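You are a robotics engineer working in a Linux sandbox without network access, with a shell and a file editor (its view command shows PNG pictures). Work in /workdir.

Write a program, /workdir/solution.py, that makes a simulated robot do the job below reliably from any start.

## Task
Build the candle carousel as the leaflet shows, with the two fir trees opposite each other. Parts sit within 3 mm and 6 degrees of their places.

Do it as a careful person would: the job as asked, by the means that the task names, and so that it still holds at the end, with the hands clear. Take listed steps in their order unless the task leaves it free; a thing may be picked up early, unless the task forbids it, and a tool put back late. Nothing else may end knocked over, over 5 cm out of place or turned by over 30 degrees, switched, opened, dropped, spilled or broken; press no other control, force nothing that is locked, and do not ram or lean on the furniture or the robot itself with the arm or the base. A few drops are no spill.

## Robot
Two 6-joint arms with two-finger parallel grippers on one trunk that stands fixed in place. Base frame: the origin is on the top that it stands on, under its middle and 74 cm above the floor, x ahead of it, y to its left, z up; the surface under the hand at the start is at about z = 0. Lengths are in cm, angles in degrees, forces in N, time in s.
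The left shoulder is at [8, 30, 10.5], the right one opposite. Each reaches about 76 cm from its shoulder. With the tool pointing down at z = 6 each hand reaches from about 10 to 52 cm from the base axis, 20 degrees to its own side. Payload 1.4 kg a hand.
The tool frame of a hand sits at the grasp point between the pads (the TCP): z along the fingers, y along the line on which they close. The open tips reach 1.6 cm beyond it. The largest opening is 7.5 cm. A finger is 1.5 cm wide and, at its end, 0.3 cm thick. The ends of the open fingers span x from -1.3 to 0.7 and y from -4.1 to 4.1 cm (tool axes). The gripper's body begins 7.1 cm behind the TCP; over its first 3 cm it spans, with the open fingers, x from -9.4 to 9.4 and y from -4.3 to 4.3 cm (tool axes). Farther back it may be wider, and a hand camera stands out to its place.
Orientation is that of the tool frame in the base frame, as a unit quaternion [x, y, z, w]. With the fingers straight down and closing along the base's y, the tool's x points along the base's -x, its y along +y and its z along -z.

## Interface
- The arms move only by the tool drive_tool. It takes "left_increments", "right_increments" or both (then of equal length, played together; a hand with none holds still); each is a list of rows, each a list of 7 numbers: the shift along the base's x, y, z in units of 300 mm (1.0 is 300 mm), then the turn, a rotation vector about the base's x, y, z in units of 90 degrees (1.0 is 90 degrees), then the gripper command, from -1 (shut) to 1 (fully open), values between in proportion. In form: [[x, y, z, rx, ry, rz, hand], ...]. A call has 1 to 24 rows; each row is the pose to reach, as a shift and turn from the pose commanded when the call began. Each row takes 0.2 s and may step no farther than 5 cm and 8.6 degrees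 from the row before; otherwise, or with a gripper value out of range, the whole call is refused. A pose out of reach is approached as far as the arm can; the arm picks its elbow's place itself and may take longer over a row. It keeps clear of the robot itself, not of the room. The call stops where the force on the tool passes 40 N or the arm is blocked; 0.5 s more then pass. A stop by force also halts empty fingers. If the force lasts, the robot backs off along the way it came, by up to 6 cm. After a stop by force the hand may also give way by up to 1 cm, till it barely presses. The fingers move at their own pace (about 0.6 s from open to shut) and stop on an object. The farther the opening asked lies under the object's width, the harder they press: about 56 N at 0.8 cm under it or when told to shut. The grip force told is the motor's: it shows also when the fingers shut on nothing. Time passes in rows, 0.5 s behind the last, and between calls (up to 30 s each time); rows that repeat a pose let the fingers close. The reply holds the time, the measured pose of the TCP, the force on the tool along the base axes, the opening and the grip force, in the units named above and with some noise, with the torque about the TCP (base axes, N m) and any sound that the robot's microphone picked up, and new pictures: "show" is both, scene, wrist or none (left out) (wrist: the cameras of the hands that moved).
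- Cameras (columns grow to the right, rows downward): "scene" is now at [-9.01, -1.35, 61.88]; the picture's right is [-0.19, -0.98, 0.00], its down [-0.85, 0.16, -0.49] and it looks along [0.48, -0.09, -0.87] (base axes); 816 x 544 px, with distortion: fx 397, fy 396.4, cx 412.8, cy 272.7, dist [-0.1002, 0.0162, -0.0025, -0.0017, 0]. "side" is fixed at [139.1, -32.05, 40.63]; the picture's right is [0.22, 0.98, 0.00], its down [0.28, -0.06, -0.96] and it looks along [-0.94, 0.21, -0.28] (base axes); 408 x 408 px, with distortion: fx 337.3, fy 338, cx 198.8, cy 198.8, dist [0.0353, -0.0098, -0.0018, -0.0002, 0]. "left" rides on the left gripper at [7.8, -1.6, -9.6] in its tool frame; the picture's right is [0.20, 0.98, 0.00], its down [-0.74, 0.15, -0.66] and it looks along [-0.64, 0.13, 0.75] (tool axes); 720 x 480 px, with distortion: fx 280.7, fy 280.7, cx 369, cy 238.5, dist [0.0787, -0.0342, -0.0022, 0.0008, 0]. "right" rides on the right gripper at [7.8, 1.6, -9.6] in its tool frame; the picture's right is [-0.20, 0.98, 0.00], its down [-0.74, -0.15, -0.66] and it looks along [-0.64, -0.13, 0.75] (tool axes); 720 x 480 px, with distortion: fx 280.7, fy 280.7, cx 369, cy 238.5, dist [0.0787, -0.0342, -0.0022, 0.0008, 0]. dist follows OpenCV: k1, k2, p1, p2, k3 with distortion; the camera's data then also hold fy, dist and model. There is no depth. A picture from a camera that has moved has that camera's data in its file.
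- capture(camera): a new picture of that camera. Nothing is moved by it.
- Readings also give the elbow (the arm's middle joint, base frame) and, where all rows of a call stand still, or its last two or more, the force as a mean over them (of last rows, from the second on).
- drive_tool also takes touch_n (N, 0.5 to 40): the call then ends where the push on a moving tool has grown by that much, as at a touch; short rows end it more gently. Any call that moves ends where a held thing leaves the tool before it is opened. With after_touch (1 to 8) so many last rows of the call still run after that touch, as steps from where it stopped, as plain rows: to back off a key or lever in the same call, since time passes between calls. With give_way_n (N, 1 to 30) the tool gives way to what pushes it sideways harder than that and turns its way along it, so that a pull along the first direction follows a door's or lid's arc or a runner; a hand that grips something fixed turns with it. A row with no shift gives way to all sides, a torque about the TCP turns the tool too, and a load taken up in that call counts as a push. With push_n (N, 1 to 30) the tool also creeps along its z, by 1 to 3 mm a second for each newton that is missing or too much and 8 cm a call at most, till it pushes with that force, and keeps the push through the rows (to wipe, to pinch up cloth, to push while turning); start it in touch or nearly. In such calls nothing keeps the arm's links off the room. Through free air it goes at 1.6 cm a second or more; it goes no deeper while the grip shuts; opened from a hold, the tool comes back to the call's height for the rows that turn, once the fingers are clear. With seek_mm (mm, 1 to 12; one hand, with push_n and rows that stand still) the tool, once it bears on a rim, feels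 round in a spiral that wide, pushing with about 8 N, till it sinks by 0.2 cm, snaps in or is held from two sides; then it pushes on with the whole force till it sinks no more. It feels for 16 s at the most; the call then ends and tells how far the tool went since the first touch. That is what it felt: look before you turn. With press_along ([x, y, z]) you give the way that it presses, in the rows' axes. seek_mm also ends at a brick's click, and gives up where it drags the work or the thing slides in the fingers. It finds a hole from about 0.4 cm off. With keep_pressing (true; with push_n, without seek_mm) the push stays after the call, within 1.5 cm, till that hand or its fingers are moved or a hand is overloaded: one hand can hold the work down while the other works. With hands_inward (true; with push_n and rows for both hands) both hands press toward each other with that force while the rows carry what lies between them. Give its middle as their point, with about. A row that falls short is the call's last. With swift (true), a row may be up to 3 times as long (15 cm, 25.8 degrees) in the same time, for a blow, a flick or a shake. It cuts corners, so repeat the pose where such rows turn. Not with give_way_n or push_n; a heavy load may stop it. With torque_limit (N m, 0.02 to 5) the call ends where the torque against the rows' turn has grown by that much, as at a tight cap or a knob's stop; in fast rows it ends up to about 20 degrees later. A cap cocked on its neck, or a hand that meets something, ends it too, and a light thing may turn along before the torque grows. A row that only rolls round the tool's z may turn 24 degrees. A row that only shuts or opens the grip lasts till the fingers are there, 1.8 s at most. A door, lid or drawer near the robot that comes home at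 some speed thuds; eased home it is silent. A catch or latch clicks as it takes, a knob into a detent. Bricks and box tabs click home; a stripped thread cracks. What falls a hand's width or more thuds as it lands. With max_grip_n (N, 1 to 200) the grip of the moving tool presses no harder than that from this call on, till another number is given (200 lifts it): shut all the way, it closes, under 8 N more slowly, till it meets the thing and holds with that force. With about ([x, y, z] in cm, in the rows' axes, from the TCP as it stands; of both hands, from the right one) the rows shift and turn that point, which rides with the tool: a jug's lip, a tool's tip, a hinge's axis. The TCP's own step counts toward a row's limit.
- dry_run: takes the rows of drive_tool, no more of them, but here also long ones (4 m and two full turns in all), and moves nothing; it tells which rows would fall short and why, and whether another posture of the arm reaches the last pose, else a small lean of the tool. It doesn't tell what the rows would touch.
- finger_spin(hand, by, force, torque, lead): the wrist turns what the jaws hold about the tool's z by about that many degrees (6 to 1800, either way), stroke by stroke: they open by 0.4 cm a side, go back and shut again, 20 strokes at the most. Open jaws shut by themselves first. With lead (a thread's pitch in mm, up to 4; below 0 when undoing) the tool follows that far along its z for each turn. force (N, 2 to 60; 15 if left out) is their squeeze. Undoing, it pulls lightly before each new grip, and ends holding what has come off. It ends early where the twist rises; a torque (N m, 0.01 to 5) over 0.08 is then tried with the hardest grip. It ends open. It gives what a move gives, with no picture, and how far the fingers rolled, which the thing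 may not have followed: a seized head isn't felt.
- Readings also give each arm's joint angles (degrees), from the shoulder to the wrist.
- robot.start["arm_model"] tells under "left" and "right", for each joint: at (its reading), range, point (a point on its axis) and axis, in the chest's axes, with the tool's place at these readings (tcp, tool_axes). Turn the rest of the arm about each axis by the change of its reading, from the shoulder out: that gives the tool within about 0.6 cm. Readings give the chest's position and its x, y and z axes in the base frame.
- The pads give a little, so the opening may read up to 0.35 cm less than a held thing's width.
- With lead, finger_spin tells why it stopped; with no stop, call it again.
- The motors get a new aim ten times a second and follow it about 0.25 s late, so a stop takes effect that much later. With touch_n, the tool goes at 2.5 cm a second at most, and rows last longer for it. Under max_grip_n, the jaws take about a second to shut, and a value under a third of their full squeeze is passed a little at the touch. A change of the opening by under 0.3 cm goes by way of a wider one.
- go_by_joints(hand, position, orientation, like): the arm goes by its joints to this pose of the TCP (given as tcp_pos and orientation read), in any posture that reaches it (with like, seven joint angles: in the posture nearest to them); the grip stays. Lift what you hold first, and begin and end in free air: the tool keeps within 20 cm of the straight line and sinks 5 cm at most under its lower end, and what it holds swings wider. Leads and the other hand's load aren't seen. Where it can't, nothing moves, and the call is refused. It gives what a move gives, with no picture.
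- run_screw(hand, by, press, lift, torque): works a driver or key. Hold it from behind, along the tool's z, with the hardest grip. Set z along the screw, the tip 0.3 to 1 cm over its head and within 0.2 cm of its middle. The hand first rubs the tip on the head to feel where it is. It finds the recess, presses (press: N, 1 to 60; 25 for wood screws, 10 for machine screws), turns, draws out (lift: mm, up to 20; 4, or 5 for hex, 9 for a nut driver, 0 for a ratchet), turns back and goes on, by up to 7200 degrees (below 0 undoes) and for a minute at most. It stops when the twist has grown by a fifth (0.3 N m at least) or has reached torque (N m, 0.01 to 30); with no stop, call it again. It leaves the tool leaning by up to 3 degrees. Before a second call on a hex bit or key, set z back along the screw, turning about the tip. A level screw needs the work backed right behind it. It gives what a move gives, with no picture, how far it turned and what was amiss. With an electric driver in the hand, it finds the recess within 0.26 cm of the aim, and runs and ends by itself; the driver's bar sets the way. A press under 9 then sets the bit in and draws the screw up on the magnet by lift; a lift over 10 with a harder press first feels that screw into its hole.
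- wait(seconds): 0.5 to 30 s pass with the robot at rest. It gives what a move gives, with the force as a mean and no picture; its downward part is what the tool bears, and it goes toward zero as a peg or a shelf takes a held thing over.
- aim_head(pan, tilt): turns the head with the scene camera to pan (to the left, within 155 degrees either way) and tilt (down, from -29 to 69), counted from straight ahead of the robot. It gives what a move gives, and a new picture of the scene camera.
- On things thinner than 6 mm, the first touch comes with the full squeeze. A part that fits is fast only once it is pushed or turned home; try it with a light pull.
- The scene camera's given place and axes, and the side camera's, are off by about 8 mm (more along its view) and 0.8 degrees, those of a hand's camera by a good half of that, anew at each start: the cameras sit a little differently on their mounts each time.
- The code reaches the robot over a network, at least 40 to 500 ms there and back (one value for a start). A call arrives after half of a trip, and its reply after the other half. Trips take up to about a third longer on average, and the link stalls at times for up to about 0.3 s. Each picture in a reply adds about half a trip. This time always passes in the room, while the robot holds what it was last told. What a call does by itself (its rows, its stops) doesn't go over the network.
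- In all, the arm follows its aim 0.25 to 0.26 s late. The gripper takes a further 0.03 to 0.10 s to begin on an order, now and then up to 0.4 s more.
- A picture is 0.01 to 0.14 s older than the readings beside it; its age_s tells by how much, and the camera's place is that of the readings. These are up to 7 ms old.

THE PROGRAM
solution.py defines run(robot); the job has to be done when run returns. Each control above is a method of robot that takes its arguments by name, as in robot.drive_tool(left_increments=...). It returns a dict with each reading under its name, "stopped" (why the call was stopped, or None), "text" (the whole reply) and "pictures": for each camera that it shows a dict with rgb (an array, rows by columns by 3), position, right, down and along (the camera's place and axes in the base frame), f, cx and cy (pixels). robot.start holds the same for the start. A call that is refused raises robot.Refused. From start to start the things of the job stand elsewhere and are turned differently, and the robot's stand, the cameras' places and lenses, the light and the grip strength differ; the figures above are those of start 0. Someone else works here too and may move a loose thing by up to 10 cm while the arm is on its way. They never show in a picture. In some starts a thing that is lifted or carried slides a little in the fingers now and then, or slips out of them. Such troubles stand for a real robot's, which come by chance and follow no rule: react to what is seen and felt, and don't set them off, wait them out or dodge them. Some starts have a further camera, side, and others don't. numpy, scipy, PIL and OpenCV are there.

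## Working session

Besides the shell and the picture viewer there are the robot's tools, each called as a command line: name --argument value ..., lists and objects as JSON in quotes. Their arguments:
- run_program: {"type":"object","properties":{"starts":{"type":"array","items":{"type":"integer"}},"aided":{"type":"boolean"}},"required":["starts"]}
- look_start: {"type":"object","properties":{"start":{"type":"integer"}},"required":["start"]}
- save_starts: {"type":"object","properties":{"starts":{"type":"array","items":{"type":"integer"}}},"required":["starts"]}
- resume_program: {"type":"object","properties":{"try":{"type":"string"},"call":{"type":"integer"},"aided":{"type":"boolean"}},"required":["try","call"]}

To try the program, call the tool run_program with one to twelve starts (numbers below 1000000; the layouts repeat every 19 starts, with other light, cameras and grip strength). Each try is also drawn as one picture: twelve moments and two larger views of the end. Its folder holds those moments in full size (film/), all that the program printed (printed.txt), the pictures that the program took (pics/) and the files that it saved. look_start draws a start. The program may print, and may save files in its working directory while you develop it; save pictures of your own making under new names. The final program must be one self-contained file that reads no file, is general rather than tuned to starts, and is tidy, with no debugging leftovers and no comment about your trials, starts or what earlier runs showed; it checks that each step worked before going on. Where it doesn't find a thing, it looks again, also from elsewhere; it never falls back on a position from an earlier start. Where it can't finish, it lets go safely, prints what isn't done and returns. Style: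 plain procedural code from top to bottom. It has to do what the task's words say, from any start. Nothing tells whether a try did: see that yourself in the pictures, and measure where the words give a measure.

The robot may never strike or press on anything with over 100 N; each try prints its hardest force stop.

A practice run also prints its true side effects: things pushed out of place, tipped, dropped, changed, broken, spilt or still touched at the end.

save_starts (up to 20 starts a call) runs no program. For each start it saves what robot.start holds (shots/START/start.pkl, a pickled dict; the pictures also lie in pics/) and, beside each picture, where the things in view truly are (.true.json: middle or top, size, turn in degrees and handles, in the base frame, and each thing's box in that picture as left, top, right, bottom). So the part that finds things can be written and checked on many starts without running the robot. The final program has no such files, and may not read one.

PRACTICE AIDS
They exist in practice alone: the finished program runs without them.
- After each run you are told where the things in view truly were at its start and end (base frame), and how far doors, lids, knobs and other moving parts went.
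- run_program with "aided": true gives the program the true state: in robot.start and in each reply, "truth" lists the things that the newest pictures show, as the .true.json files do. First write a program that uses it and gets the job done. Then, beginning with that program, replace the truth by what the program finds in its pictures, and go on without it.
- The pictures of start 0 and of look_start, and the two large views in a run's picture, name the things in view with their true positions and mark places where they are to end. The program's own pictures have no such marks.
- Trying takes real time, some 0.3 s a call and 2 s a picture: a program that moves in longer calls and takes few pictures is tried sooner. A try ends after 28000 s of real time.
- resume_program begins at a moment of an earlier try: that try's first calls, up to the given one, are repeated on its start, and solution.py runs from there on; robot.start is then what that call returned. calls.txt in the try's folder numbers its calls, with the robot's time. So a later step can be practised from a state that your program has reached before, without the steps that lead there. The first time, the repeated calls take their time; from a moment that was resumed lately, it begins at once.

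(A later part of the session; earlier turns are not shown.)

```bash
cd /workdir; cat src/e_look.py src/f_plan.py
```

```text
# ---------------------------------------------------------------- looking

def named(job, name):
    return [thing for thing in job.things if thing.name == name]


def capture(job, camera, reply=None):
    """A view through a camera, which knows what the robot itself hides in it."""
    view = view_of((reply or job.robot.capture(camera=camera.name))["pictures"][camera.name], camera)
    view.hiders = [part for arm in job.arms for part in [arm.hand] + arm.fingers]
    balls = np.vstack([balls_now(arm) for arm in job.arms if arm.camera is not camera])
    view.balls = balls[balls[:, 3] > 0.75] + [0, 0, 0, 0.5 * (camera is job.head)]
    return view


def find_camera(job, arm, reply=None):
    """Find where the hand's camera sits, from the fingers in its picture."""
    edges = fit([capture(job, arm.camera, reply)], arm.fingers, [], [freedom(arm.camera, 0.45, 0.35)])
    return min(support(edges, finger)[0] for finger in arm.fingers) > 0.5


def look(job, arms, freedoms=()):
    """Take pictures with these hands, and fit the hands' poses and the freedoms to them."""
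    views, hands = [capture(job, arm.camera) for arm in arms], [hand_freedom(arm) for arm in arms]
    targets = [t for t in job.things if t.name == "mat" or min(length(place(t) - place(v.camera)) for v in views) < 55]
    if any(hub.parent and hub.parent.name == "turntable" for hub in named(job, "hub")):
        # Pillars and crossbar sway with the hub, and the vanes rock in their holes.
        targets = [t for t in targets if t.name not in ("pillar", "crossbar")]
        seated = [t for t in named(job, "vane") if any(t.parent is free.node for free in freedoms)]
        freedoms = list(freedoms) + [freedom(vane, 0, 1.2, pose((0, 0, 0.5))) for vane in seated]
    all_edges = fit(views, targets, job.things, hands + list(freedoms))
    for arm, free, edges in zip(arms, hands, all_edges):
        if edges.found.sum() > max(60, 0.3 * edges.weight.sum()):
            learn_errors(arm, arm.q, arm.hand.T, free)
        arm.hand.T = true_pose(arm, arm.q)
    return all_edges


def on_the_mat(thing, shift=0.2, turn=3):
    return freedom(thing, (shift, shift, 0), (0, 0, turn * (thing.name in PERIODS)))


def find_turn(views, thing, things):
    """Turn a thing about its axis, with all that it carries, to where the views show most of its edges."""
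    start, riders = thing.T, [t for t in things if rides_on(t, thing)]
    steps = (90 if len(riders) > 1 else PERIODS[thing.name]) // 6

    def found(angle):
        thing.T = start @ about_z(angle)
        return sum(edges.found.sum() - 0.3 * edges.weight.sum() for edges in measure(views, riders, things))
    angle = max(3 * np.arange(-steps, steps + 1), key=lambda angle: found(angle) - 0.02 * abs(angle))
    thing.T = start @ about_z(angle)
    return angle


def grid_round(T, half_length, half_width, step):
    x, y = np.meshgrid(np.arange(-half_length, half_length, step), np.arange(-half_width, half_width, step))
    return apply(T, np.c_[x.ravel(), y.ravel(), 0 * x.ravel()])


def candidates(views, sought, places, known, count):
    """The group as it might stand at the places: its things fitted to the views, and the share of their edges found."""
    name, found = sought.things[0].name, []
    turns = np.arange(0, PERIODS[name], 8) if name in ("crossbar", "vane", "rack") else 0
    for T in likely_poses(views, sought, places, turns, count):
        first = node(name, FORMS[name], None, T)
        things = [first] + [node(t.name, t.form, first, t.T) for t in sought.things[1:]]
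        edges = fit(views, things, known + things, [on_the_mat(first, 0.5, 5)])
        if name == "base":
            find_turn(views, first, known + things)
            edges = fit(views, things, known + things, [on_the_mat(first)])
        found.append(Record(things=things, share=support(edges, *things)[0]))
    return found


def best_candidate(views, sought, found):
    """The candidate whose colours and edges fit best, if they fit at all."""
    if not found:
        return []
    merits = likeness(views, sought, np.array([c.things[0].T for c in found])) + [c.share for c in found]
    return found[merits.argmax()].things if merits.max() > 0.75 else []


# ---------------------------------------------------------------- the first survey

def felt_seen(view):
    """The points of the largest patch of felt in a view, or None."""
    fits = COLOUR_FIT[:, colour_code(view.rgb)]
    felt = cv2.morphologyEx(((fits[FELT] > 0.6) & (view.rgb.mean(2) > 35)).astype(np.uint8), cv2.MORPH_OPEN, np.ones((3, 3)))
    _, labels, stats, _ = cv2.connectedComponentsWithStats(cv2.dilate(felt, np.ones((7, 7))))
    if len(stats) < 2 or stats[1:, 4].max() < 5000:
        return None
    rays, eye = rays_of(view, np.argwhere(felt & (labels == 1 + stats[1:, 4].argmax()))[::3, ::-1]), place(view.camera)
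    return eye + rays * ((MAT_TOP - eye[2]) / rays[:, 2:])


def aim_head(job, pan, tilt):
    reply = job.robot.aim_head(pan=float(pan), tilt=float(np.clip(tilt, -29, 69)))
    job.head.T = camera_pose(reply["pictures"]["scene"])
    return capture(job, job.head, reply)


def find_mat(job):
    """Turn the head to the mat and fit both to its outline. Returns that view."""
    for pan, tilt in ((0, 55), (40, 55), (-40, 55), (0, 35), (80, 55), (-80, 55)):
        felt = felt_seen(aim_head(job, pan, tilt))
        if felt is None:
            continue
        sight = (felt.min(0) + felt.max(0)) / 2 - place(job.head)
        view = aim_head(job, bearing(sight), bearing([length(sight[:2]), -sight[2]]))
        centre, size, angle = cv2.minAreaRect(felt_seen(view)[:, :2].astype(np.float32))
        mat = node("mat", FORMS["mat"], None, about_z(angle + 90 * (size[1] > size[0]), (*centre, MAT_TOP)))
        for shift in (1.5, 0.3):
            edges = fit([view], [mat], [mat], [on_the_mat(mat, shift, shift), freedom(job.head, 0.8, 0.7)])
        if support(edges, mat)[0] > 0.3:
            job.things = [mat]
            return view
    raise Trouble("the mat is not to be seen")


def find_kit(job, views):
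    """Find what is still missing of the kit. Tells whether it is complete."""
    mat = job.things[0]
    places = grid_round(mat.T, *(mat.form.high[:2] - 0.8), 0.8)
    for view in views:
        weigh_colours(view, job.things[1:])
    for sought, count in KIT:
        missing = count - len(named(job, sought.things[0].name))
        found = candidates(views, sought, places, job.things, 3 + 3 * missing) if missing else []
        for _ in range(missing):
            things = best_candidate(views, sought, found)
            job.things += things
            for thing in things:
                attach(thing, None)
                found = [c for c in found if length(middle(c.things[-1]) - middle(thing)) > 1.5]
            for view in views:
                blank_out(view, things)
    return all(len(named(job, sought.things[0].name)) == count for sought, count in KIT)


def find_leaflet(job, views):
    """The leaflet's board stands beside the mat and faces it; the arms have to keep clear of it."""
    mat, sought = job.things[0], ALONE["leaflet"]
    places = grid_round(mat.T, *(mat.form.high[:2] + 25), 1.0) * [1, 1, 0]
    places = places[distance_to(mat, places) > 0.5]
    to_mat = apply(mat.T, np.clip(apply(inverse(mat.T), places), mat.form.low, mat.form.high)) - places
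    for view in views:
        weigh_print(view, job.things[1:])
    rough = likely_poses(views, sought, places, bearing(to_mat.T)[:, None] + np.arange(-24, 25, 4), 8)
    poses = np.array([likely_poses(views, sought, grid_round(T, 2.4, 2.4, 0.4), bearing(T[:, 0]) + np.arange(-5, 6), 1)[0] for T in rough])
    merits = likeness(views, sought, poses) * len(views)
    if merits.max() > 0.9:
        job.fixtures.append(node("leaflet", FORMS["leaflet"], None, poses[merits.argmax()]))
    return merits.max() > 0.9


def snapshot(job, arm, T, earlier):
    """Look with a hand from the pose T, and keep the view as it is for later. The earlier views no longer
    count for a thing that has been moved meanwhile."""
    travel(job, arm, T)
    for thing in check_places(job):
        for view in earlier:
            view.outdated.append(thing)
    view, hand = look(job, [arm])[0].view, node("hand then", None, None, arm.hand.T)
    view.camera = node("camera then", None, hand, arm.camera.T)
    view.hiders = [node("hider", part.form, hand, inverse(hand.T) @ world(part)) for part in view.hiders]
    view.arm, view.q = arm, arm.q
    return view


def draw_map(job, scene, shots):
    """Fit all things and all views to each other, and learn the arms' errors anew from that."""
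    for name in ("turntable", "hub"):
        find_turn(shots, named(job, name)[0], job.things)
    for shift in (0.3, 0.1):
        hands = [freedom(view.camera.parent, shift, 1.5 * shift) for view in shots]
        things = [on_the_mat(thing, shift, 0.3 if thing.name == "mat" else 3) for thing in job.things]
        fit([scene] + shots, job.things, job.things, things + hands + [freedom(job.head, shift, shift)])
    for arm in job.arms:
        arm.sightings = []
    for view, free in zip(shots, hands):
        learn_errors(view.arm, view.q, free.node.T, free)
    take_reading(job, job.reply)


def view_pose(arm, spot, turn, distance, height):
    """The hand's pose whose camera sees the spot just clear of the fingers, from so far and so high."""
    heading = heading_to(arm, spot) + turn
    T = tool_pose((0, 0, 0), heading, 66 - np.degrees(np.arctan2(height, distance)))
    return pose(spot + about_z(heading)[:3, :3] @ [-distance, 0, height] - apply(T, arm.camera.T[:3, 3])) @ T


def survey(job):
    """Raise the hands, then find the mat, the kit and the leaflet with the head and from several places of the hands."""
    for arm in job.arms:
        seen = find_camera(job, arm, job.robot.start)
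        arm.rest = tool_pose(place(arm.hand) * [1, 1, 0] + [0, 0, REST_HEIGHT], heading_to(arm, place(arm.hand)), 35)
        slide(job, arm, arm.rest, step=2)
        if not seen:
            find_camera(job, arm)
    views = [find_mat(job)]
    find_kit(job, views)
    first_seen = [base.T.copy() for base in named(job, "base")]
    for arm in job.arms:
        turn = heading_to(arm, place(job.things[0])) - heading_to(arm, place(arm.hand))
        views.append(snapshot(job, arm, swung_round(arm, arm.rest, turn), views))
    complete, leaflet = find_kit(job, views), find_leaflet(job, views)
    for arm in job.arms:
        near = [place(t) for t in job.things[1:] if length(place(t) - arm.points[0]) < length(place(t) - other(job, arm).points[0])]
        for spot, turns in ((np.median(near or [place(job.things[0])], axis=0), (0, 20, -20)), (place(job.things[1]), (25, -25, 0))):
            poses = [view_pose(arm, spot, turn, distance, height) for turn in turns for height in (15, 20, 25) for distance in (22, 16)]
            for T in poses:
                if room_at(arm, [T], hand_balls(arm, OPEN), obstacles(job, arm)) > 2.5:
                    views.append(snapshot(job, arm, T, views))
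                    break
    if not leaflet:
        find_leaflet(job, views)
    if not (complete or any(find_kit(job, [view]) for view in views[1:])):
        raise Trouble("parts of the kit are not to be seen")
    draw_map(job, views[0], views[1:])
    job.mat_home = place(job.things[0]).copy()
    job.base_home = inverse(job.things[0].T) @ (first_seen + [named(job, "base")[0].T])[0]


# ---------------------------------------------------------------- things that have been moved

def find_again(job, thing, views, reach):
    """Seek a thing within reach of where it was. Tells whether it was found."""
    known, sought = [t for t in job.things if not rides_on(t, thing)], ALONE[thing.name]
    for view in views:
        weigh_colours(view, known[1:])
    places = grid_round(pose((*place(thing)[:2], MAT_TOP)), reach, reach, 0.6)
    found = best_candidate(views, sought, candidates(views, sought, places[distance_to(known[0], places) < 3], known, 6))
    if found:
        turn = bearing(world(thing)[:, 0]) - bearing(found[0].T[:, 0])
        turn = wrap(turn, PERIODS[thing.name]) - turn if thing.name in ("base", "crossbar", "vane") else -turn
        T = found[0].T @ about_z(-turn)
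        if length((place(thing) - T[:3, 3]) * [1, 1, 0.5]) < 0.5:
            T[2, 3] = place(thing)[2]
        attach(thing, None, T)
    return bool(found)


def is_missing(all_edges, thing, least=0.25):
    share, expected = support(all_edges, thing)
    return expected > 17 and share < least - 1.5 / expected * (least > 0.25)


def go_to_rest(job):
    for arm in job.arms:
        if length(place(arm.hand) - arm.rest[:3, 3]) > 2:
            travel(job, arm, arm.rest)


def seek(job, thing, views):
    """Find a thing that is not where it was; if these views don't show it, look again with the arms out of the way."""
    if find_again(job, thing, views, 12):
        return
    go_to_rest(job)
    if not find_again(job, thing, [capture(job, job.head)], 25):
        raise Trouble(f"the {thing.name} is not to be seen")


def check_places(job):
    """See with the head whether all that stands loose is still where it was. Returns what has moved."""
    loose = [t for t in job.things if t.parent is None and (t.name in GRIPS or t.name == "base")]
    view, before = capture(job, job.head), [place(thing) for thing in loose]
    edges = measure([view], loose, job.things)
    for thing in loose:
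        if is_missing(edges, thing):
            seek(job, thing, [view])
    return [thing for thing, at in zip(loose, before) if length(place(thing) - at) > 0.6]


# ---------------------------------------------------------------- planning a grip and a view

# The point of the pads that is put on a part's grip point.
PAD = np.array([0.2, 0, 0.9])


def grip(height, width, pitches, force=25, lift=2.0, spread=0.8):
    """How high a part is gripped, its width there, the hand's pitches, and how far it is lifted to come free."""
    return Record(height=height, width=width, pitches=pitches, force=force, lift=lift, opening=width + 2 * spread)


GRIPS = dict(
    turntable=grip(7.5, 1.5, (55, 60), force=35, lift=3.0),
    tree=grip(1.45, 2.44, (48, 44, 52), spread=0.6),
    snowman=grip(1.45, 2.38, (48, 44, 52), spread=0.6),
    toadstool=grip(1.45, 2.5, (48, 44, 52), spread=0.6),
    candle=grip(4.0, 1.4, (35, 25, 45, 52)),
    pillar=grip(7.5, 1.5, (35, 45, 25, 55)),
    crossbar=grip(1.0, 2.4, (45, 40, 35, 50), force=35, spread=0.7),
    hub=grip(3.55, 1.58, (35, 45, 52), force=35),
    vane=grip(1.95, 1.16, (48, 44, 50), force=45, spread=0.6, lift=1.5),
)
# The parts that are not round, and the places along them at which they may be gripped.
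NOT_ROUND = dict(crossbar=(0, 2, -2, 4, -4), vane=(1.6, 2.4))
# Degrees by which a vane is tipped both ways, so that a corner of its peg leads.
TIP = 14
# The height and the width at which the turntable and the hub are gripped to be turned.
TURN_GRIPS = dict(turntable=(8.4, 1.5), hub=(4.45, 1.58))
PLENTY = 1.6


def grip_pose(point, heading, pitch):
    return tool_pose(point, heading, pitch) @ pose(-PAD)


def drawn_back(T):
    return raised(backed(T, 2.5), 1.5)


def seat_pose(seat):
    return pose(apply(world(seat.carrier), seat.T[:3, 3]), world(seat.square_to)[:3, :3] @ seat.T[:3, :3])


def hand_over(seat, hold, heading, height):
    """The hand's pose, about this heading, that has a part held in the pose hold so high over the seat."""
    S, hand = seat_pose(seat) @ pose((0, 0, height)), inverse(hold)
    turn = heading + 90 - bearing(S[:, 0]) - bearing(hand[:, 1])
    if seat.name in NOT_ROUND:
        turn -= wrap(turn, PERIODS[seat.name])
    return S @ about_z(turn) @ hand


def on_corner(seat, past, depth, tip):
    """A vane's seat with the peg tipped on one corner, which is so deep in the hole and so far past the hole's corner."""
    corner = np.array([-VANE_PEG, VANE_PEG, 0])
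    T = seat.T @ pose(corner + [-past, 0, seat.top - depth], turned(np.radians([-tip, -tip, 0]))) @ pose(-corner)
    return Record(**dict(vars(seat), T=about_z(np.degrees(past / HOLE_RING)) @ T))


def poses_at(seat, hold, heading):
    """The poses that the hand goes through at a seat."""
    G = hand_over(seat, hold, heading, 0)
    entry = [raised(G, seat.top)]
    if seat.name == "vane":
        entry = [hand_over(on_corner(seat, past, depth, TIP), hold, heading, 0) for past, depth in ((-1, -0.4), (0.3, 0.3))]
    return entry + [G, drawn_back(G), raised(G, (seat.first or seat).top + 1.3)]


def headings(arm, name, T):
    """The headings from which the arm might grip a part that is at T, the most natural first."""
    straight = heading_to(arm, T[:3, 3])
    if name in NOT_ROUND:
        return [straight + wrap(bearing(T[:, 0]) + 180 - straight, PERIODS[name])]
    return straight + np.array([0, 12, -12, 24, -24, 36, -36, 48, -48, 60, -60])


def room_at(arm, poses, in_hand, around):
    """The arm's least clearance in these tool poses, where the fingers need less; far below zero if one is out of reach."""
    least, fingers = 3.0, 2 * len(FINGER_BALLS)
    for T in poses:
        q = joints_for(arm, T)
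        if q is None:
            return -9.0
        least = min(least, 2.5 * clearance(moved_balls(T, in_hand[:fingers]), around), room_in(arm, q, in_hand[fingers:], around),
                    np.abs(q[:, None] - arm.limits).min() / 10, (q[2] - STRAIGHT_ELBOW) / 8)
    return least


def without_other_arm(job, arm, but=None):
    return obstacles(job, arm, but)[0], np.array([[0, 0, -99.0, 0]])


def best_of(options):
    """Of (room, choice) pairs in order of preference: the first with plenty of room, or else about the roomiest."""
    best = (-99, None)
    for rank, (room, choice) in enumerate(options):
        best = max(best, (min(room, PLENTY) - 0.02 * rank, choice), key=lambda option: option[0])
        if room >= PLENTY:
            break
    return best


def grasp(plan):
    """The hand's pose for taking the part where it now stands."""
    W = world(plan.part)
    return grip_pose(apply(W, plan.at), headings(plan.arm, plan.part.name, W)[0] + plan.turn, plan.pitch)


def ways_to_take(job, arm, part, pitch):
    """Plans for taking the part with this arm and pitch, each with the room that it has."""
    how, around = GRIPS[part.name], without_other_arm(job, arm, part)
    options = np.array(headings(arm, part.name, world(part)))
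    for along in NOT_ROUND.get(part.name, [0]):
        for turn in options - options[0]:
            plan = Record(arm=arm, part=part, pitch=pitch, at=np.array([along, 0, how.height]), turn=turn)
            G = grasp(plan)
            yield room_at(arm, [G, drawn_back(G), raised(G, how.lift + 0.4)], hand_balls(arm, how.opening), around), plan


def ways_to_set(job, plan, seat):
    """Headings for setting the part at its seat, each with the room that it has."""
    arm, hold = plan.arm, inverse(grasp(plan)) @ world(plan.part)
    in_hand, around = hand_balls(arm, GRIPS[plan.part.name].opening), without_other_arm(job, arm, plan.part)
    for heading in headings(arm, plan.part.name, seat_pose(seat)):
        yield room_at(arm, poses_at(seat, hold, heading), in_hand, around), heading


def plan_carry(job, arm, part, seat=None):
    """Choose pitch and headings for taking the part with this arm and, if a seat is given, for setting it there.
    A long reach counts against a plan, and so do its earlier failures."""
    plans = []
    for pitch in GRIPS[part.name].pitches:
        take_room, plan = best_of(ways_to_take(job, arm, part, pitch))
        set_room, plan.put = best_of(ways_to_set(job, plan, seat)) if seat and take_room > 0 else (take_room, None)
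        plan.seat, plan.room = seat, min(take_room, set_room)
        plan.merit = (plan.room + 0.2 * (take_room + set_room) - 0.02 * len(plans) - 0.4 * job.failed.count((part, arm, pitch))
                      - 0.005 * length(place(part) - arm.points[0]))
        plans.append(plan)
    return best_plan(plans)


def best_plan(plans):
    return max(plans, key=lambda plan: plan.merit)


def busy_space(job, arm, poses):
    """The obstacles for the other arm while this one goes from where it is through the poses."""
    postures = [q for q in [arm.q] + [joints_for(arm, T) for T in poses] if q is not None]
    return obstacles(job, arm)[0], np.vstack([arm_balls(arm, q, hand_balls(arm, arm.opening + 2.5, held(arm))) for q in postures])


def watch(job, arm, spot, poses, from_above=False):
    """Bring this hand's camera where it sees the spot while the other hand is in those poses."""
    worker, ghost = other(job, arm), node("ghost", PALM, None, poses[0])
    around = busy_space(job, worker, poses)
    hiding = around[0] + [ghost] + [node("ghost", finger.form, ghost, finger.T) for finger in worker.fingers]
    first_sight = unit((spot - apply(poses[0], worker.camera.T[:3, 3])) * [1, 1, 0])

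    def merit(T):
        C = T @ arm.camera.T
        sight, local = spot - C[:3, 3], apply(inverse(C), spot)
        aside = unit(np.cross(sight, UP))
        rays = sight + np.array([aside * a + UP * b - unit(sight) * 1.5 for a in (-1, 0, 1) for b in (-0.6, 0.2, 1)])
        own = [node("own", finger.form, None, T @ pose((0, sign * OPEN / 2, 0))) for finger, sign in zip(arm.fingers, (1, -1))]
        seen = np.mean(cast(hiding + own, C[:3, 3], unit(rays))[0] > length(rays) - 0.3)
        framed = abs(local[0]) < 0.6 * local[2] and -0.6 * local[2] < local[1] < 0.1 * local[2]
        steep = from_above * min(1, -unit(sight)[2] / 0.45)
        return framed * (2 * seen + abs(aside @ first_sight) + 1.5 * steep) - length(sight) / 30 + 0.15 * (T is arm.hand.T)

    options = [view_pose(arm, spot, turn, distance, height) for turn in (0, 15, -15, 30, -30, 45, -45)
               for distance in (17, 21, 26, 32) for height in ((6, 9, 12) if from_above else (2, 5, 9))]
    ranked = sorted([arm.hand.T] + options, key=merit, reverse=True)
    T = next((T for T in ranked if room_at(arm, [T], hand_balls(arm, OPEN), around) > 1.8), arm.hand.T)
    if T is not arm.hand.T or arm.opening < OPEN:
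        travel(job, arm, T, OPEN)


def make_way(job, arm, poses):
    """Send the other arm to rest, or farther out, if it is in the way of these poses."""
    idle = other(job, arm)
    in_hand, around = hand_balls(idle, OPEN), busy_space(job, arm, poses)
    if clearance(balls_now(idle), ([], around[1])) < 1.5:
        outward = np.sign(idle.points[0, 1] - arm.points[0, 1])
        asides = [swung_round(idle, raised(idle.rest, up), outward * turn) for turn, up in ((0, 0), (0, 10), (20, 10), (35, 10))]
        travel(job, idle, best_of((room_at(idle, [T], in_hand, around), T) for T in asides)[1])
```

```bash
cd /workdir; cat src/g_work.py
```

```text
# ---------------------------------------------------------------- taking a part

def in_the_hand(arm, shift, turn):
    """A held part slides along the pads and turns about the line between them more than otherwise."""
    return freedom(arm.load, (shift, shift / 4, shift), (turn / 3, turn, turn / 3), inverse(arm.load.T))


def play_of(thing, lean=0.5):
    """How a thing may have moved, with those under it: the base slides, the turntable and the hub turn and lean."""
    if thing.name == "mat":
        return []
    if thing.name == "base":
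        return [on_the_mat(thing, 0.05, 0.2)]
    if thing.parent is None:
        return [on_the_mat(thing, 0.25)]
    if thing.name == "turntable":
        return play_of(thing.parent) + [freedom(thing, 0.02, (lean, lean, 3), pose((0, 0, 1)))]
    if thing.name == "hub":
        return play_of(thing.parent, 1.0) + [freedom(thing, 0.04, (1.5, 1.5, 3), pose((0, 0, 1.5)))]
    return play_of(thing.parent) + [freedom(thing, (0.1, 0.1, 0.3), 2)]


def look_at(job, arms, thing, more=()):
    """Look at a thing that may have turned about its axis by any angle."""
    edges = look(job, arms, play_of(thing) + list(more))
    if thing.name in TURN_GRIPS and abs(find_turn([e.view for e in edges], thing, job.things)) > 0:
        edges = look(job, arms, play_of(thing) + list(more))
    return edges


def come_near(job, plan):
    """Bring the hand over the part and see that it is still there. Tells whether the plan still holds."""
    arm, part, near = plan.arm, plan.part, drawn_back(grasp(plan))
    make_way(job, arm, [grasp(plan), near])
    stand_offs = [raised(backed(near, back), up) for back, up in ((3, 5), (0, 7), (6, 3), (0, 4), (3, 1), (0, 0))]
    opening, around = GRIPS[part.name].opening, obstacles(job, arm)
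    travel(job, arm, best_of((room_at(arm, [T], hand_balls(arm, opening), around), T) for T in stand_offs)[1], opening)
    if check_places(job):
        return False
    for closer in (True, False):
        edges = look_at(job, [arm], part)
        if is_missing(edges, part):
            seek(job, part, [edges[0].view])
            return False
        if closer:
            travel(job, arm, drawn_back(grasp(plan)))
    return True


def close_on(job, arm, name, width, force):
    set_fingers(job, arm, 0, max_grip_n=force)
    if abs(arm.gap + 0.1 - width) > 0.45:
        raise Trouble(f"the fingers did not close on the {name}")


def take_hold(job, plan):
    """From just before it, grip the part."""
    arm, part, how = plan.arm, plan.part, GRIPS[plan.part.name]
    for within in (0.12, 0.08, 0.08):
        settle(job, arm, grasp(plan), within, tries=2)
        look(job, [arm], play_of(part))
        miss = twist_between(arm.hand.T, grasp(plan))
        if abs(miss[:3] @ arm.hand.T[:3, 1]) < 0.14 and length(miss[:3]) < 0.22 and abs(np.degrees(miss[5])) < 1.5:
            break
    close_on(job, arm, part.name, how.width, how.force)
    attach(part, arm.hand)
    part.T[1, 3] -= apply(part.T, plan.at)[1]
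    arm.load = part


def lift_free(job, plan):
    """Lift the part out of its holder; twist it a little if it sticks, and leave it there if that does not help."""
    arm, part, lift = plan.arm, plan.part, GRIPS[plan.part.name].lift
    plan.origin = seat_on(part.name, job.things[0], (0, 0, 0), lift - 0.6)
    plan.origin.T, plan.heading = inverse(job.things[0].T) @ world(part), bearing(arm.hand.T[:, 1]) - 90
    for attempt in range(4):
        up = raised(arm.hand.T, lift + 0.4 - off_seat(part, plan.origin).over)
        if attempt:
            follow(job, arm, [about_z(angle, place(part)) @ pose(-place(part)) @ up for angle in (2, 3, 0, -2, -3, 0)])
        else:
            slide(job, arm, up)
        look_at_load(job, arm, [arm], [])
        if off_seat(part, plan.origin).over > lift - 0.3:
            return
    slide(job, arm, arm.hand.T)
    let_go(job, plan, plan.origin)
    raise Trouble(f"the {part.name} sticks in its holder")


def look_at_load(job, arm, arms, freedoms):
    """Find how the part lies in the fingers, also if it has slid a long way."""
    for shift, turn in ((0.25, 3), (0.8, 12)):
        if arm.gap < GRIPS[arm.load.name].width / 3:
            raise Trouble(f"the {arm.load.name} has slipped out")
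        edges = look(job, arms, freedoms + [in_the_hand(arm, shift, turn)])
        if support(edges, arm.load)[0] > 0.4:
            break
    return edges


# ---------------------------------------------------------------- setting a part in

def seat_on(name, carrier, at, top, turn=0.0, square_to=None, first=None):
    """A place for a part's origin on its carrier; top is how far it slides in to get there. A part may
    have to be threaded on to another seat first."""
    return Record(name=name, carrier=carrier, T=about_z(turn, at), top=top, square_to=square_to or carrier, first=first, part=None)


def goes_round(seat):
    return seat.carrier.name in TURN_GRIPS and seat.T[:2, 3].any()


def aim(plan, seat, height):
    return hand_over(seat, plan.part.T, plan.put, height)


def off_seat(part, seat):
    """How far a part is beside its seat and over it (cm), and how much it is turned from it (degrees)."""
    M = inverse(seat_pose(seat)) @ world(part)
    turn = wrap(bearing(M[:, 0]), PERIODS[part.name]) * (part.name in NOT_ROUND) if part.name in PERIODS else 0
    return Record(beside=length(M[:2, 3]), over=M[2, 3], angle=np.hypot(lean(M), turn))


def is_in(part, seat):
    off = off_seat(part, seat)
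    return off.beside < 0.35 and off.over < seat.top - 0.3


def look_at_seat(job, plan, seat):
    look(job, job.arms, play_of(seat.carrier) + [in_the_hand(plan.arm, 0.13, 1.7)])


def line_up(job, plan, seat):
    """Look and correct till the part hangs just over its seat."""
    for _ in range(5):
        off = off_seat(plan.part, seat)
        if off.beside < 0.1 and off.angle < 1.5 and seat.top < off.over < seat.top + 0.6:
            return
        settle(job, plan.arm, aim(plan, seat, seat.top + 0.3))
        look_at_seat(job, plan, seat)


def tip_in(job, plan, seat, late):
    """A vane's square peg has no play in its hole. So it glides in tipped on one corner, till that meets the
    hole's corner and pushes the hub along, and is then stood upright."""
    arm = plan.arm

    def way(*stops):
        return [aim(plan, on_corner(seat, *p), 0) for a, b in zip(stops, stops[1:]) for p in np.linspace(a, b, 9)[1:]]

    high, low = (late - 1.0, -0.45, TIP), (late - 0.45, -0.15, TIP)
    for _ in range(3):
        settle(job, arm, way(low, high)[-1], 0.1, tries=2)
        look_at_seat(job, plan, seat)
        arm.lag = arm.lag + follow(job, arm, way(high, low))
        before = inverse(way(high, low)[-1]) @ arm.hand.T
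        look_at_seat(job, plan, seat)
        if length(twist_between(before, inverse(way(high, low)[-1]) @ arm.hand.T)[:3]) < 0.12:
            break
    follow(job, arm, way(low, (late + 0.35, 0.28, TIP), (0.45, 0.47, 0.55 * TIP), (0.5, 0.62, 0)))
    seat.carrier.T = seat.carrier.T @ about_z(np.degrees(0.5 / HOLE_RING))


def press(job, plan, seat, height, wiggle=0.0):
    """Send the part to this height over its seat, straight or round a small circle. Tells how high it stays."""
    T = aim(plan, seat, height)
    if wiggle:
        follow(job, plan.arm, [pose((*p, 0)) @ T for p in circle(wiggle, range(0, 420, 60))] + [T])
    else:
        slide(job, plan.arm, T, step=0.3)
    return off_seat(plan.part, seat).over


def press_home(job, plan, seat):
    """Lower the part in short steps, so that it never presses hard, and wiggle it where it sticks."""
    height = min(off_seat(plan.part, seat).over, seat.top + 0.1)
    for _ in range(5):
        target = max(height - 0.65, -0.5)
        reached = press(job, plan, seat, target)
        if reached > max(height - 0.35, 0.12):
            reached = press(job, plan, seat, target, 0.17)
        if reached > height - 0.35 or (reached < 0.12 and target < -0.25):
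            return
        height = reached


def insert(job, plan, seat):
    """Bring the part on to its seat, and see that it got there. Tells whether it is at least well in."""
    for attempt, late in enumerate((0, 0, 0.1, -0.1, 0, 0.18, -0.18, 0.05, -0.05)):
        if not is_in(plan.part, seat):
            over = off_seat(plan.part, seat).over
            if over < seat.top + 0.2:
                slide(job, plan.arm, raised(plan.arm.hand.T, seat.top + 0.5 - over))
            if seat.carrier.name == "hub":
                tip_in(job, plan, seat, late)
            else:
                line_up(job, plan, seat)
        press_home(job, plan, seat)
        look_at(job, job.arms, seat.carrier, [in_the_hand(plan.arm, 0.15, 2)])
        if is_in(plan.part, seat) and (off_seat(plan.part, seat).over < 0.18 or attempt > 3):
            return True
    return False


def let_go(job, plan, seat):
    """Ease the push, open the fingers and draw the hand back."""
    arm, part = plan.arm, plan.part
    slide(job, arm, raised(arm.hand.T, -0.15))
    set_fingers(job, arm, GRIPS[part.name].opening)
    arm.load = None
    attach(part, None if seat.carrier.name == "mat" else seat.carrier)
    slide(job, arm, drawn_back(arm.hand.T))


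def set_in(job, plan, seat):
    """Carry the part to its seat, with the other hand's camera watching, and leave it there."""
    arm, first = plan.arm, seat.first or seat
    for _ in range(3):
        poses = poses_at(seat, plan.part.T, plan.put)
        make_way(job, arm, poses)
        travel(job, arm, aim(plan, first, first.top + 1.3))
        watch(job, other(job, arm), apply(seat_pose(first), (0, 0, first.top)), poses, seat.carrier.name == "hub")
        if not check_places(job):
            break
    edges = look_at_load(job, arm, job.arms, play_of(first.carrier))
    if goes_round(seat) and find_turn([e.view for e in edges], seat.carrier, job.things):
        look(job, job.arms, play_of(seat.carrier))
    for stage in [seat.first] * bool(seat.first) + [seat]:
        if not insert(job, plan, stage):
            raise Trouble(f"the {plan.part.name} does not go in")
    let_go(job, plan, seat)


def sits(job, part, seat):
    """Look whether a part is on its seat. A vane may droop."""
    edges = look(job, job.arms, play_of(seat.carrier) + [freedom(part, (0.1, 0.1, 0.3), 2)])
    if is_missing(edges, part):
        attach(part, None)
        raise Trouble(f"the {part.name} has not stayed on its seat")
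    off = off_seat(part, seat)
    return off.beside < 0.3 and off.over < 0.22 and off.angle < (9 if part.name == "vane" else 5.5)


def see_home(job, plan, seat):
    """See that the part just let go is home; if not, take hold of it again and press, without lifting it."""
    for attempt in range(3):
        if sits(job, plan.part, seat):
            plan.part.T[:3, 3] = seat.T[:3, 3]
            return True
        if attempt < 2:
            plan.turn = wrap(bearing(plan.arm.hand.T[:, 1]) - 90 - headings(plan.arm, plan.part.name, world(plan.part))[0])
            take_hold(job, plan)
            insert(job, plan, seat)
            let_go(job, plan, seat)
    return False


# ---------------------------------------------------------------- turning and sliding the work

def turn_carrier(job, carrier, angle):
    """Grip the turntable or the hub at its axis, swing the hand round with it and let go of it upright."""
    height, width = TURN_GRIPS[carrier.name]

    def swing(heading, pitch, count):
        knob = apply(world(carrier), (0, 0, height))
        points = np.linspace(knob, [*place(named(job, "base")[0])[:2], knob[2]], count)
        return [grip_pose(point, heading + a, pitch) for point, a in zip(points, np.linspace(0, angle, count))]

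    def options():
        for arm in sorted(job.arms, key=lambda arm: length(place(carrier) - arm.points[0])):
            for pitch in (45, 55, 35):
                for shift in (0, 15, -15):
                    heading = heading_to(arm, place(carrier)) + shift - angle / 2
                    poses = [T for G in swing(heading, pitch, 3) for T in (G, backed(G, 3))]
                    yield room_at(arm, poses, hand_balls(arm, width + 1.3), without_other_arm(job, arm, carrier)), (arm, heading, pitch, poses)

    room, (arm, heading, pitch, poses) = best_of(options())
    if room < 0:
        raise Trouble(f"no room to turn the {carrier.name}")
    make_way(job, arm, poses)
    travel(job, arm, poses[1], width + 1.3)
    watch(job, other(job, arm), apply(world(carrier), (0, 0, DISC_TOP)), poses, carrier.name == "hub")
    look(job, job.arms, play_of(carrier))
    settle(job, arm, swing(heading, pitch, 1)[0], 0.08)
    close_on(job, arm, carrier.name, width, 15)
    follow(job, arm, swing(heading, pitch, 2 + int(abs(angle) / 4))[1:])
    carrier.T = carrier.T @ about_z(angle)
    set_fingers(job, arm, width + 1.3)
    slide(job, arm, backed(arm.hand.T, 3))
    look_at(job, job.arms, carrier)


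def move_mat(job, shift, view=None):
    """Take note that the mat has slid with all that stands on it; a view tells just how far."""
    mat, loose = job.things[0], [thing for thing in job.things[1:] if thing.parent is None]
    for thing in loose:
        attach(thing, mat)
    mat.T = pose(shift) @ mat.T
    if view:
        fit([view], job.things, job.things, [on_the_mat(mat, 0.6, 1.2)])
    for thing in loose:
        attach(thing, None)


def ways_to_slide_mat(job, shift):
    """Grips across a rack, which is fixed on the mat, each with the room that it has before and after the shift."""
    pairs = [(arm, rack) for arm in job.arms for rack in named(job, "rack")]
    arm, rack = min(pairs, key=lambda pair: length(place(pair[1]) - pair[0].points[0]))
    straight, in_hand = heading_to(arm, place(rack)), hand_balls(arm, RACK_WIDTH + 1.4)
    for along in (3.5, -3.5, 6, -6):
        for pitch in (42, 36, 30):
            G, rooms = grip_pose(apply(rack.T, (0.92, along, 1.25)), straight + wrap(bearing(rack.T[:, 1]) - straight, 180), pitch), []
            for T, step in ((G, shift), (pose(shift) @ G, -shift)):
                rooms.append(room_at(arm, [T, raised(T, 3)], in_hand, without_other_arm(job, arm, rack)))
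                move_mat(job, step)
            yield min(rooms), (arm, rack, G)


def drag(job, arm, thing, G, width, move):
    """Grip a thing at G and slide it gently by a level move. Tells by how much the hand fell short."""
    hold = inverse(thing.T) @ G
    travel(job, arm, raised(G, 3), width + 1.4)
    look(job, [arm], play_of(thing))
    settle(job, arm, thing.T @ hold, 0.12, tries=2)
    close_on(job, arm, thing.name, width, 40)
    sent = arm.hand.T
    goal = target = move @ sent
    for _ in range(3):
        follow(job, arm, pose_line(sent, target, 0.35))
        short = (goal[:3, 3] - place(arm.hand)) * [1, 1, 0]
        if length(short) < 0.4:
            break
        sent, target = target, pose(short * min(1, 1.5 / length(short))) @ target
    slide(job, arm, arm.hand.T, 0.35)
    short = (goal[:3, 3] - place(arm.hand)) * [1, 1, 0]
    set_fingers(job, arm, width + 1.4)
    slide(job, arm, raised(arm.hand.T, 3))
    return short


def slide_mat(job, goal):
    """Slide the mat by a rack, with all that stands on it, till its middle is at the goal."""
    for _ in range(3):
        shift = (goal - place(job.things[0])) * [1, 1, 0]
        if length(shift) < 1.2:
            return
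        go_to_rest(job)
        check_places(job)
        room, (arm, rack, G) = best_of(ways_to_slide_mat(job, shift))
        if room < 0.2:
            raise Trouble("no room to slide the mat")
        move_mat(job, shift - drag(job, arm, rack, G, RACK_WIDTH, pose(shift)))
        move_mat(job, np.zeros(3), capture(job, job.head))
    if length((goal - place(job.things[0]))[:2]) > 2.5:
        raise Trouble("the mat does not slide")


def ways_to_slide_base(job, base, move):
    """Grips on the cup nearest to an arm, each with the room that it has before and after the move."""
    for arm in sorted(job.arms, key=lambda arm: length(place(base) - arm.points[0])):
        cup = min(apply(base.T, [(*at, 3.5) for at in CUPS]), key=lambda cup: length(cup - arm.points[0]))
        for pitch in (45, 38, 52):
            for turn in (0, 20, -20):
                G = grip_pose(cup, heading_to(arm, cup) + turn, pitch)
                poses = [G, raised(G, 3), move @ G, raised(move @ G, 3)]
                yield room_at(arm, poses, hand_balls(arm, CUP_WIDTH + 1.4), without_other_arm(job, arm, base)), (arm, poses)


def bring_base_back(job):
    """If someone has pushed the base aside, slide it back to where it stood, in reach of both arms."""
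    base, home = named(job, "base")[0], job.things[0].T @ job.base_home
    for _ in range(2):
        turn = wrap(bearing(home[:, 0]) - bearing(base.T[:, 0]), PERIODS["base"])
        move = about_z(np.clip(turn, -40, 40), home[:3, 3]) @ pose(-place(base))
        if length(home[:3, 3] - place(base)) < 2 and abs(turn) < 10:
            return
        room, (arm, poses) = best_of(ways_to_slide_base(job, base, move))
        if room < 0.2:
            return
        make_way(job, arm, poses)
        base.T = pose(-drag(job, arm, base, poses[0], CUP_WIDTH, move)) @ move @ base.T
        look(job, [arm], [on_the_mat(base, 0.6, 4)])
```

```bash
cd /workdir; cat src/h_main.py; cat w/harness.py
```

```text
# ---------------------------------------------------------------- the job

def steps_of(job):
    """The seats of the leaflet's steps, in its order."""
    base, turntable, hub = (named(job, name)[0] for name in ("base", "turntable", "hub"))
    spindle = seat_on("crossbar", turntable, (0, 0, 16.45), 0.65, square_to=base)
    return [
        [seat_on("turntable", base, (0, 0, 2.41), 1.68)],
        [seat_on(name, turntable, (*peg, DISC_TOP), 0.72) for name, peg in zip(("tree", "snowman", "tree", "toadstool"), PEGS)],
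        [seat_on("candle", base, (*cup, 2.38), 1.45) for cup in CUPS],
        [seat_on("pillar", base, (*socket, 2.58), 1.2) for socket in SOCKETS],
        [seat_on("crossbar", base, (0, 0, 15.3), 1.2, first=spindle)],
        [seat_on("hub", turntable, (0, 0, 15.57), 1.5)],
        [seat_on("vane", hub, (*circle(HOLE_RING, [turn])[0], 1.6), 0.94, turn) for turn in range(0, 360, 60)],
    ]


def waiting_parts(job, name):
    """The parts of this kind that have no seat yet, the nearest to an arm first."""
    parts = [part for part in named(job, name) if not any(seat.part is part for step in job.steps for seat in step)]
    return sorted(parts, key=lambda part: min(length(place(part) - arm.points[0]) for arm in job.arms))


def turn_toward(arm, seat):
    """The angle by which a seat's carrier has to be turned for the seat to face the arm."""
    centre = place(seat.carrier)
    return wrap(heading_to(arm, centre) + 180 - bearing(seat_pose(seat)[:3, 3] - centre))


def choose(job, seats):
    """The plan for filling one of these seats next: the hardest one, or one that is soon turned to face an arm."""
    if goes_round(seats[0]):
        plans = {(arm, name): plan_carry(job, arm, waiting_parts(job, name)[0]) for arm in job.arms for name in {s.name for s in seats}}
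        arm, seat = max(((arm, seat) for arm in job.arms for seat in seats),
                        key=lambda pair: plans[pair[0], pair[1].name].merit - abs(turn_toward(*pair)) / 150)
        for _ in range(3):
            if abs(turn_toward(arm, seat)) > 22:
                turn_carrier(job, seat.carrier, np.clip(turn_toward(arm, seat), -95, 95))
        return plan_carry(job, arm, plans[arm, seat.name].part, seat)
    parts = waiting_parts(job, seats[0].name)
    hardest = min((best_plan(plan_carry(job, arm, parts[0], seat) for arm in job.arms) for seat in seats), key=lambda plan: plan.merit)
    return best_plan([hardest] + [plan_carry(job, arm, part, hardest.seat) for arm in job.arms for part in parts[1:]])


def recover(job, plan):
    """After a step that failed: put back what is still held, free the hands, and find what got away."""
    for arm in job.arms:
        part = arm.load
        if part and arm.gap > GRIPS[part.name].width / 3:
            plan.put = plan.heading
            slide(job, arm, raised(arm.hand.T, 2))
            set_in(job, plan, plan.origin)
        elif arm.opening == 0:
            arm.load = None
            set_fingers(job, arm, min(OPEN, arm.gap + 2))
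            slide(job, arm, drawn_back(arm.hand.T))
            if part:
                attach(part, None)
                seek(job, part, [capture(job, job.head)])


def fill_a_seat(job, seats):
    """Fill one of these seats, with several tries."""
    for _ in range(6):
        plan = None
        try:
            bring_base_back(job)
            plan = choose(job, seats)
            seat = plan.seat
            if plan.room < 0.2:
                raise Trouble(f"no room to carry the {plan.part.name}")
            if not come_near(job, plan):
                continue
            take_hold(job, plan)
            lift_free(job, plan)
            set_in(job, plan, seat)
            if not see_home(job, plan, seat):
                print(f"The {seat.name} does not sit quite right.")
            seat.part = plan.part
            return
        except Trouble as trouble:
            print("Trying again:", trouble)
            job.failed += [(plan.part, plan.arm, plan.pitch)] if plan else []
            recover(job, plan)
    raise Trouble(f"no {seats[0].name} could be set in")


def bring_vanes_near(job):
    """A vane comes out of its rack only with the hand square to it. If an arm can't get at each of them that way,
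    slide the mat along its length, so that the racks come nearer."""
    vanes, mat = waiting_parts(job, "vane"), job.things[0]
    if any(best_plan(plan_carry(job, arm, vane) for arm in job.arms).room < 0.4 for vane in vanes[::-1]):
        along = mat.T[:3, 0] * np.sign(mat.T[:3, 0] @ (place(mat) - place(vanes[-1])))
        slide_mat(job, place(mat) + 10 * along)


def build(job):
    for step in job.steps:
        if step[0].name == "vane" and step[0].part is None:
            bring_vanes_near(job)
        while any(seat.part is None for seat in step):
            fill_a_seat(job, [seat for seat in step if seat.part is None])


def clear_up(job):
    """Put the mat back where it was and take the hands away."""
    slide_mat(job, job.mat_home)
    go_to_rest(job)


def begin(robot):
    job = Record(robot=robot, things=[], fixtures=[node("post", FORMS["post"])], head=node("scene"), steps=[], failed=[],
                 arms=[make_arm(robot.start, side) for side in ("left", "right")])
    take_reading(job, robot.start)
    return job


def run(robot):
    job = begin(robot)
    try:
        survey(job)
        job.steps = steps_of(job)
        build(job)
        clear_up(job)
        print("The carousel is built.")
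    except Trouble as trouble:
        print("Not finished:", trouble)

exec(open('/workdir/w/util.py').read())
LOGF=open('log.txt','a');DEV=Record(calls=0,truth=None,last=None,seen={},job=None,t0=time.time())
def log(*a): print(f'[{DEV.calls}]',*a,file=LOGF,flush=True)
class Spy:
    def __init__(s,r): s._r=r;s.start=r.start;s.Refused=r.Refused
    def __getattr__(s,n):
        f=getattr(s._r,n)
        def g(**k):
            r=f(**k);DEV.calls+=1;DEV.last=r
            if r.get('truth'): DEV.truth=r['truth']
            if r.get('stopped') or 'out of reach' in r['text'] or 'sound' in r['text']: log('STOPPED',n,r.get('stopped'),[l for l in r['text'].split('\n') if not l.startswith(('left_','right_','chest','head','time','left joints','right joints'))])
            return r
        return g
def truth_of(name):
    return ' '.join(f"<{t['centre']} {t['yaw']:.0f} t{t['tilt']} {t['foot_top_z']}>" for t in DEV.truth or [] if name in t['name'] and (len([u for u in DEV.truth if name in u['name']])<2 or t['foot_top_z'][0]>1.2))
def deg(t): return t*np.repeat([1,57.3],3)
def off(part,seat): o=off_seat(part,seat);return f'b{o.beside:.2f} z{o.over:.2f} a{o.angle:.1f}'
def wrap_fn(name):
    def d(f): g=globals()[name];globals()[name]=lambda *a,**k:f(g,*a,**k)
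    return d
@wrap_fn('look')
def _(g,job,arms,freedoms=()):
    before=[x.hand.T.copy() for x in arms];F=[f.node.T.copy() for f in freedoms];E=g(job,arms,freedoms);tag=sys._getframe(2).f_code.co_name
    for x,B,e in zip(arms,before,E):
        draw(e.view,E,f'v{DEV.calls:03d}{x.side[0]}.jpg',box=(0,0,720,400),flip=True)
        log('look',tag,x.side,'found',int(e.found.sum()),'of',int(e.weight.sum()),'moved',deg(twist_between(B,x.hand.T)),'rest',deg(x.last_miss))
    if freedoms: log(' ',tag,*[f"{f.node.name[:5]}{deg(twist_between(T,f.node.T)).round(2)[[0,1,2]]}{np.degrees(length(twist_between(T,f.node.T)[3:])):.1f} s{support(E,f.node)[0]:.2f}/{support(E,f.node)[1]:.0f}" for f,T in list(zip(freedoms,F))[-2:]])
    return E
@wrap_fn('press')
def _(g,job,plan,seat,h,w=0):
    b=off(plan.part,seat);r=g(job,plan,seat,h,w);log('press',b,'>',round(h,2),'w'*bool(w),'>',off(plan.part,seat),job.reply[plan.arm.side+'_contact_force']);return r
@wrap_fn('choose')
def _(g,job,seats):
    p=g(job,seats);s=p.seat;log('PLAN',p.part.name,place(p.part)[:2].round(1),p.arm.side,'pitch',p.pitch,'turn',round(p.turn),'at',p.at[0],'put',round(p.put or 0),'room',round(p.room,2),'seat',seat_pose(s)[:2,3].round(1));return p
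@wrap_fn('set_fingers')
def _(g,job,arm,o,**k):
    g(job,arm,o,**k)
    if o==0: log('shut',arm.side,arm.gap,job.reply[arm.side+'_grasp_force'])
@wrap_fn('sits')
def _(g,job,part,seat):
    r=g(job,part,seat);log('SITS' if r else 'NOT SITTING',part.name,off(part,seat),truth_of(part.name),'t',job.reply['time_s'],'real',round(time.time()-DEV.t0));return r
@wrap_fn('turn_carrier')
def _(g,job,c,a):
    y=bearing(world(c)[:,0]);t=truth_of(c.name);g(job,c,a);log('TURNED',c.name,round(a),round(wrap(bearing(world(c)[:,0])-y)),t,truth_of(c.name))
@wrap_fn('find_again')
def _(g,job,t,views,reach):
    p=place(t);r=g(job,t,views,reach);log('FIND AGAIN',t.name,[v.camera.name for v in views],r,p.round(1),place(t).round(1),truth_of(t.name));return r
@wrap_fn('measure')
def _(g,views,targets,things):
    E=g(views,targets,things)
    if sys._getframe(2).f_code.co_name=='check_places':
        S=sorted((round(support(E,t)[0],2),round(support(E,t)[1]),t.name) for t in targets if support(E,t)[1]>10);log('check',S[:2])
        if S and S[0][0]<.3: draw(views[0],E,f'v{DEV.calls:03d}s.jpg')
    return E
@wrap_fn('recover')
def _(g,job,plan):
    log('TROUBLE',sys.exc_info()[1]);g(job,plan)
@wrap_fn('fill_a_seat')
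def _(g,job,seats):
    DEV.job=job;checkpoint(job);g(job,seats)
@wrap_fn('draw_map')
def _(g,job,scene,shots):
    def err(tag):
        TR=true_layout();G=TR[1].T@about_z(180*(abs(wrap(bearing(job.things[1].T[:3,0])-135))>90))@inverse(job.things[1].T)
        log(tag,job.things[1].T[:2,3],' '.join(f"{t.name[:4]} {min(length(u.T[:2,3]-(G@t.T)[:2,3]) for u in TR if u.name==t.name):.2f}" for t in job.things if 'ring' not in t.name),[(f.T[:2,3],round(bearing(f.T[:,0]))) for f in job.fixtures[1:]])
    err('MAP0');g(job,scene,shots);err('MAP');A=job.things+job.fixtures[1:]
    for k,v in enumerate([scene]+shots): draw(v,measure([v],A,A),f'm{k}.jpg',flip=k>0)
@wrap_fn('plan_path')
def _(g,job,arm,goal,gap):
    try: return g(job,arm,goal,gap)
    except Trouble:
        around,in_hand=obstacles(job,arm),hand_balls(arm,max(gap,arm.gap),held(arm))
        for q in(arm.q,goal):
            B=arm_balls(arm,q,in_hand);T=true_pose(arm,q)
            log('NOPATH',arm.side,q.round(),T[:3,3],[(t.name,round(c,2)) for t in around[0] for c in[(distance_to(t,B[:,:3])-B[:,3]).min()] if c<2],'other',round(clearance(B,([],around[1])),2))
        raise
Record.__reduce__=lambda s:(SimpleNamespace,(),s.__dict__)
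class Unp(pickle.Unpickler):
    def find_class(s,m,n): return Record if n=='SimpleNamespace' else super().find_class(m,n)
def checkpoint(job):
    r=job.robot;job.robot=None;rep=job.reply;job.reply=None;pickle.dump((job,DEV.calls),open(f'ck{DEV.calls}.pkl','wb'));job.robot=r;job.reply=rep;log('CHECKPOINT')
def restore(robot,path):
    job,DEV.calls=Unp(open(path if path[0]=='/' else '/workdir/runs/'+path,'rb')).load();job.robot=robot
    for t in job.things+job.fixtures: t.form=FORMS.get(t.name,t.form)
    for new,old in zip(sum(steps_of(job),[]),sum(job.steps,[])): old.__dict__.update({k:v for k,v in new.__dict__.items() if k!='part'})
    if not hasattr(job,'mat_home'): job.mat_home=place(job.things[0]).copy();job.base_home=inverse(job.things[0].T)@job.things[1].T
    if 'left_tcp_pos' in robot.start: take_reading(job,robot.start)
    else: job.reply=dict(time_s=0)
    return job
_run=run
def run(robot):
    import traceback
    try: globals().get('run_',_run)(Spy(robot))
    except Exception as e: log('CRASH',repr(e)[:150],[(f.name,f.lineno) for f in traceback.extract_tb(e.__traceback__) if f.name not in('_','<lambda>')]);print('CRASH',repr(e)[:200])
@wrap_fn('slide_mat')
def _(g,job,goal):
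    log('SLIDE',place(job.things[0]),goal,truth_of('base'));g(job,goal);log('SLID',place(job.things[0]),round(bearing(job.things[0].T[:,0]),1),place(job.things[1]),truth_of('base'),truth_of('hub'))
@wrap_fn('follow')
def _(g,job,arm,poses):
    r=g(job,arm,poses);f=sys._getframe(2).f_code.co_name
    if f in('drag','tip_in','lift_free'): log('follow',f,deg(twist_between(poses[-1],arm.hand.T)).round(2),job.reply[arm.side+'_contact_force'])
    return r
@wrap_fn('lift_free')
def _(g,job,plan): g(job,plan);log('lifted',off(plan.part,plan.origin))
@wrap_fn('look_at_seat')
def _(g,job,plan,seat):
    g(job,plan,seat)
    if seat.carrier.name=='hub':
        c=apply(inverse(seat_pose(seat))@world(plan.part),(-VANE_PEG,VANE_PEG,0))-[-VANE_PEG,VANE_PEG,seat.top];H=world(seat.carrier)
        log('corner',c,'hub',(middle(seat.carrier)-place(job.things[1]))[:2],round(bearing(H[:,0]),1),'t',round(lean(H),1),(np.array(next((t['centre'] for t in DEV.truth or [] if 'hub' in t['name']),[0,0]))[:2]-np.array(next((t['centre'] for t in DEV.truth or [] if 'base' in t['name']),[0,0]))[:2]),truth_of('hub')[-26:])
@wrap_fn('drag')
def _(g,job,arm,thing,G,w,move):
    log('DRAG',thing.name,arm.side,place(thing),truth_of('base'));r=g(job,arm,thing,G,w,move);log('DRAGGED short',r,truth_of('base'));return r
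```

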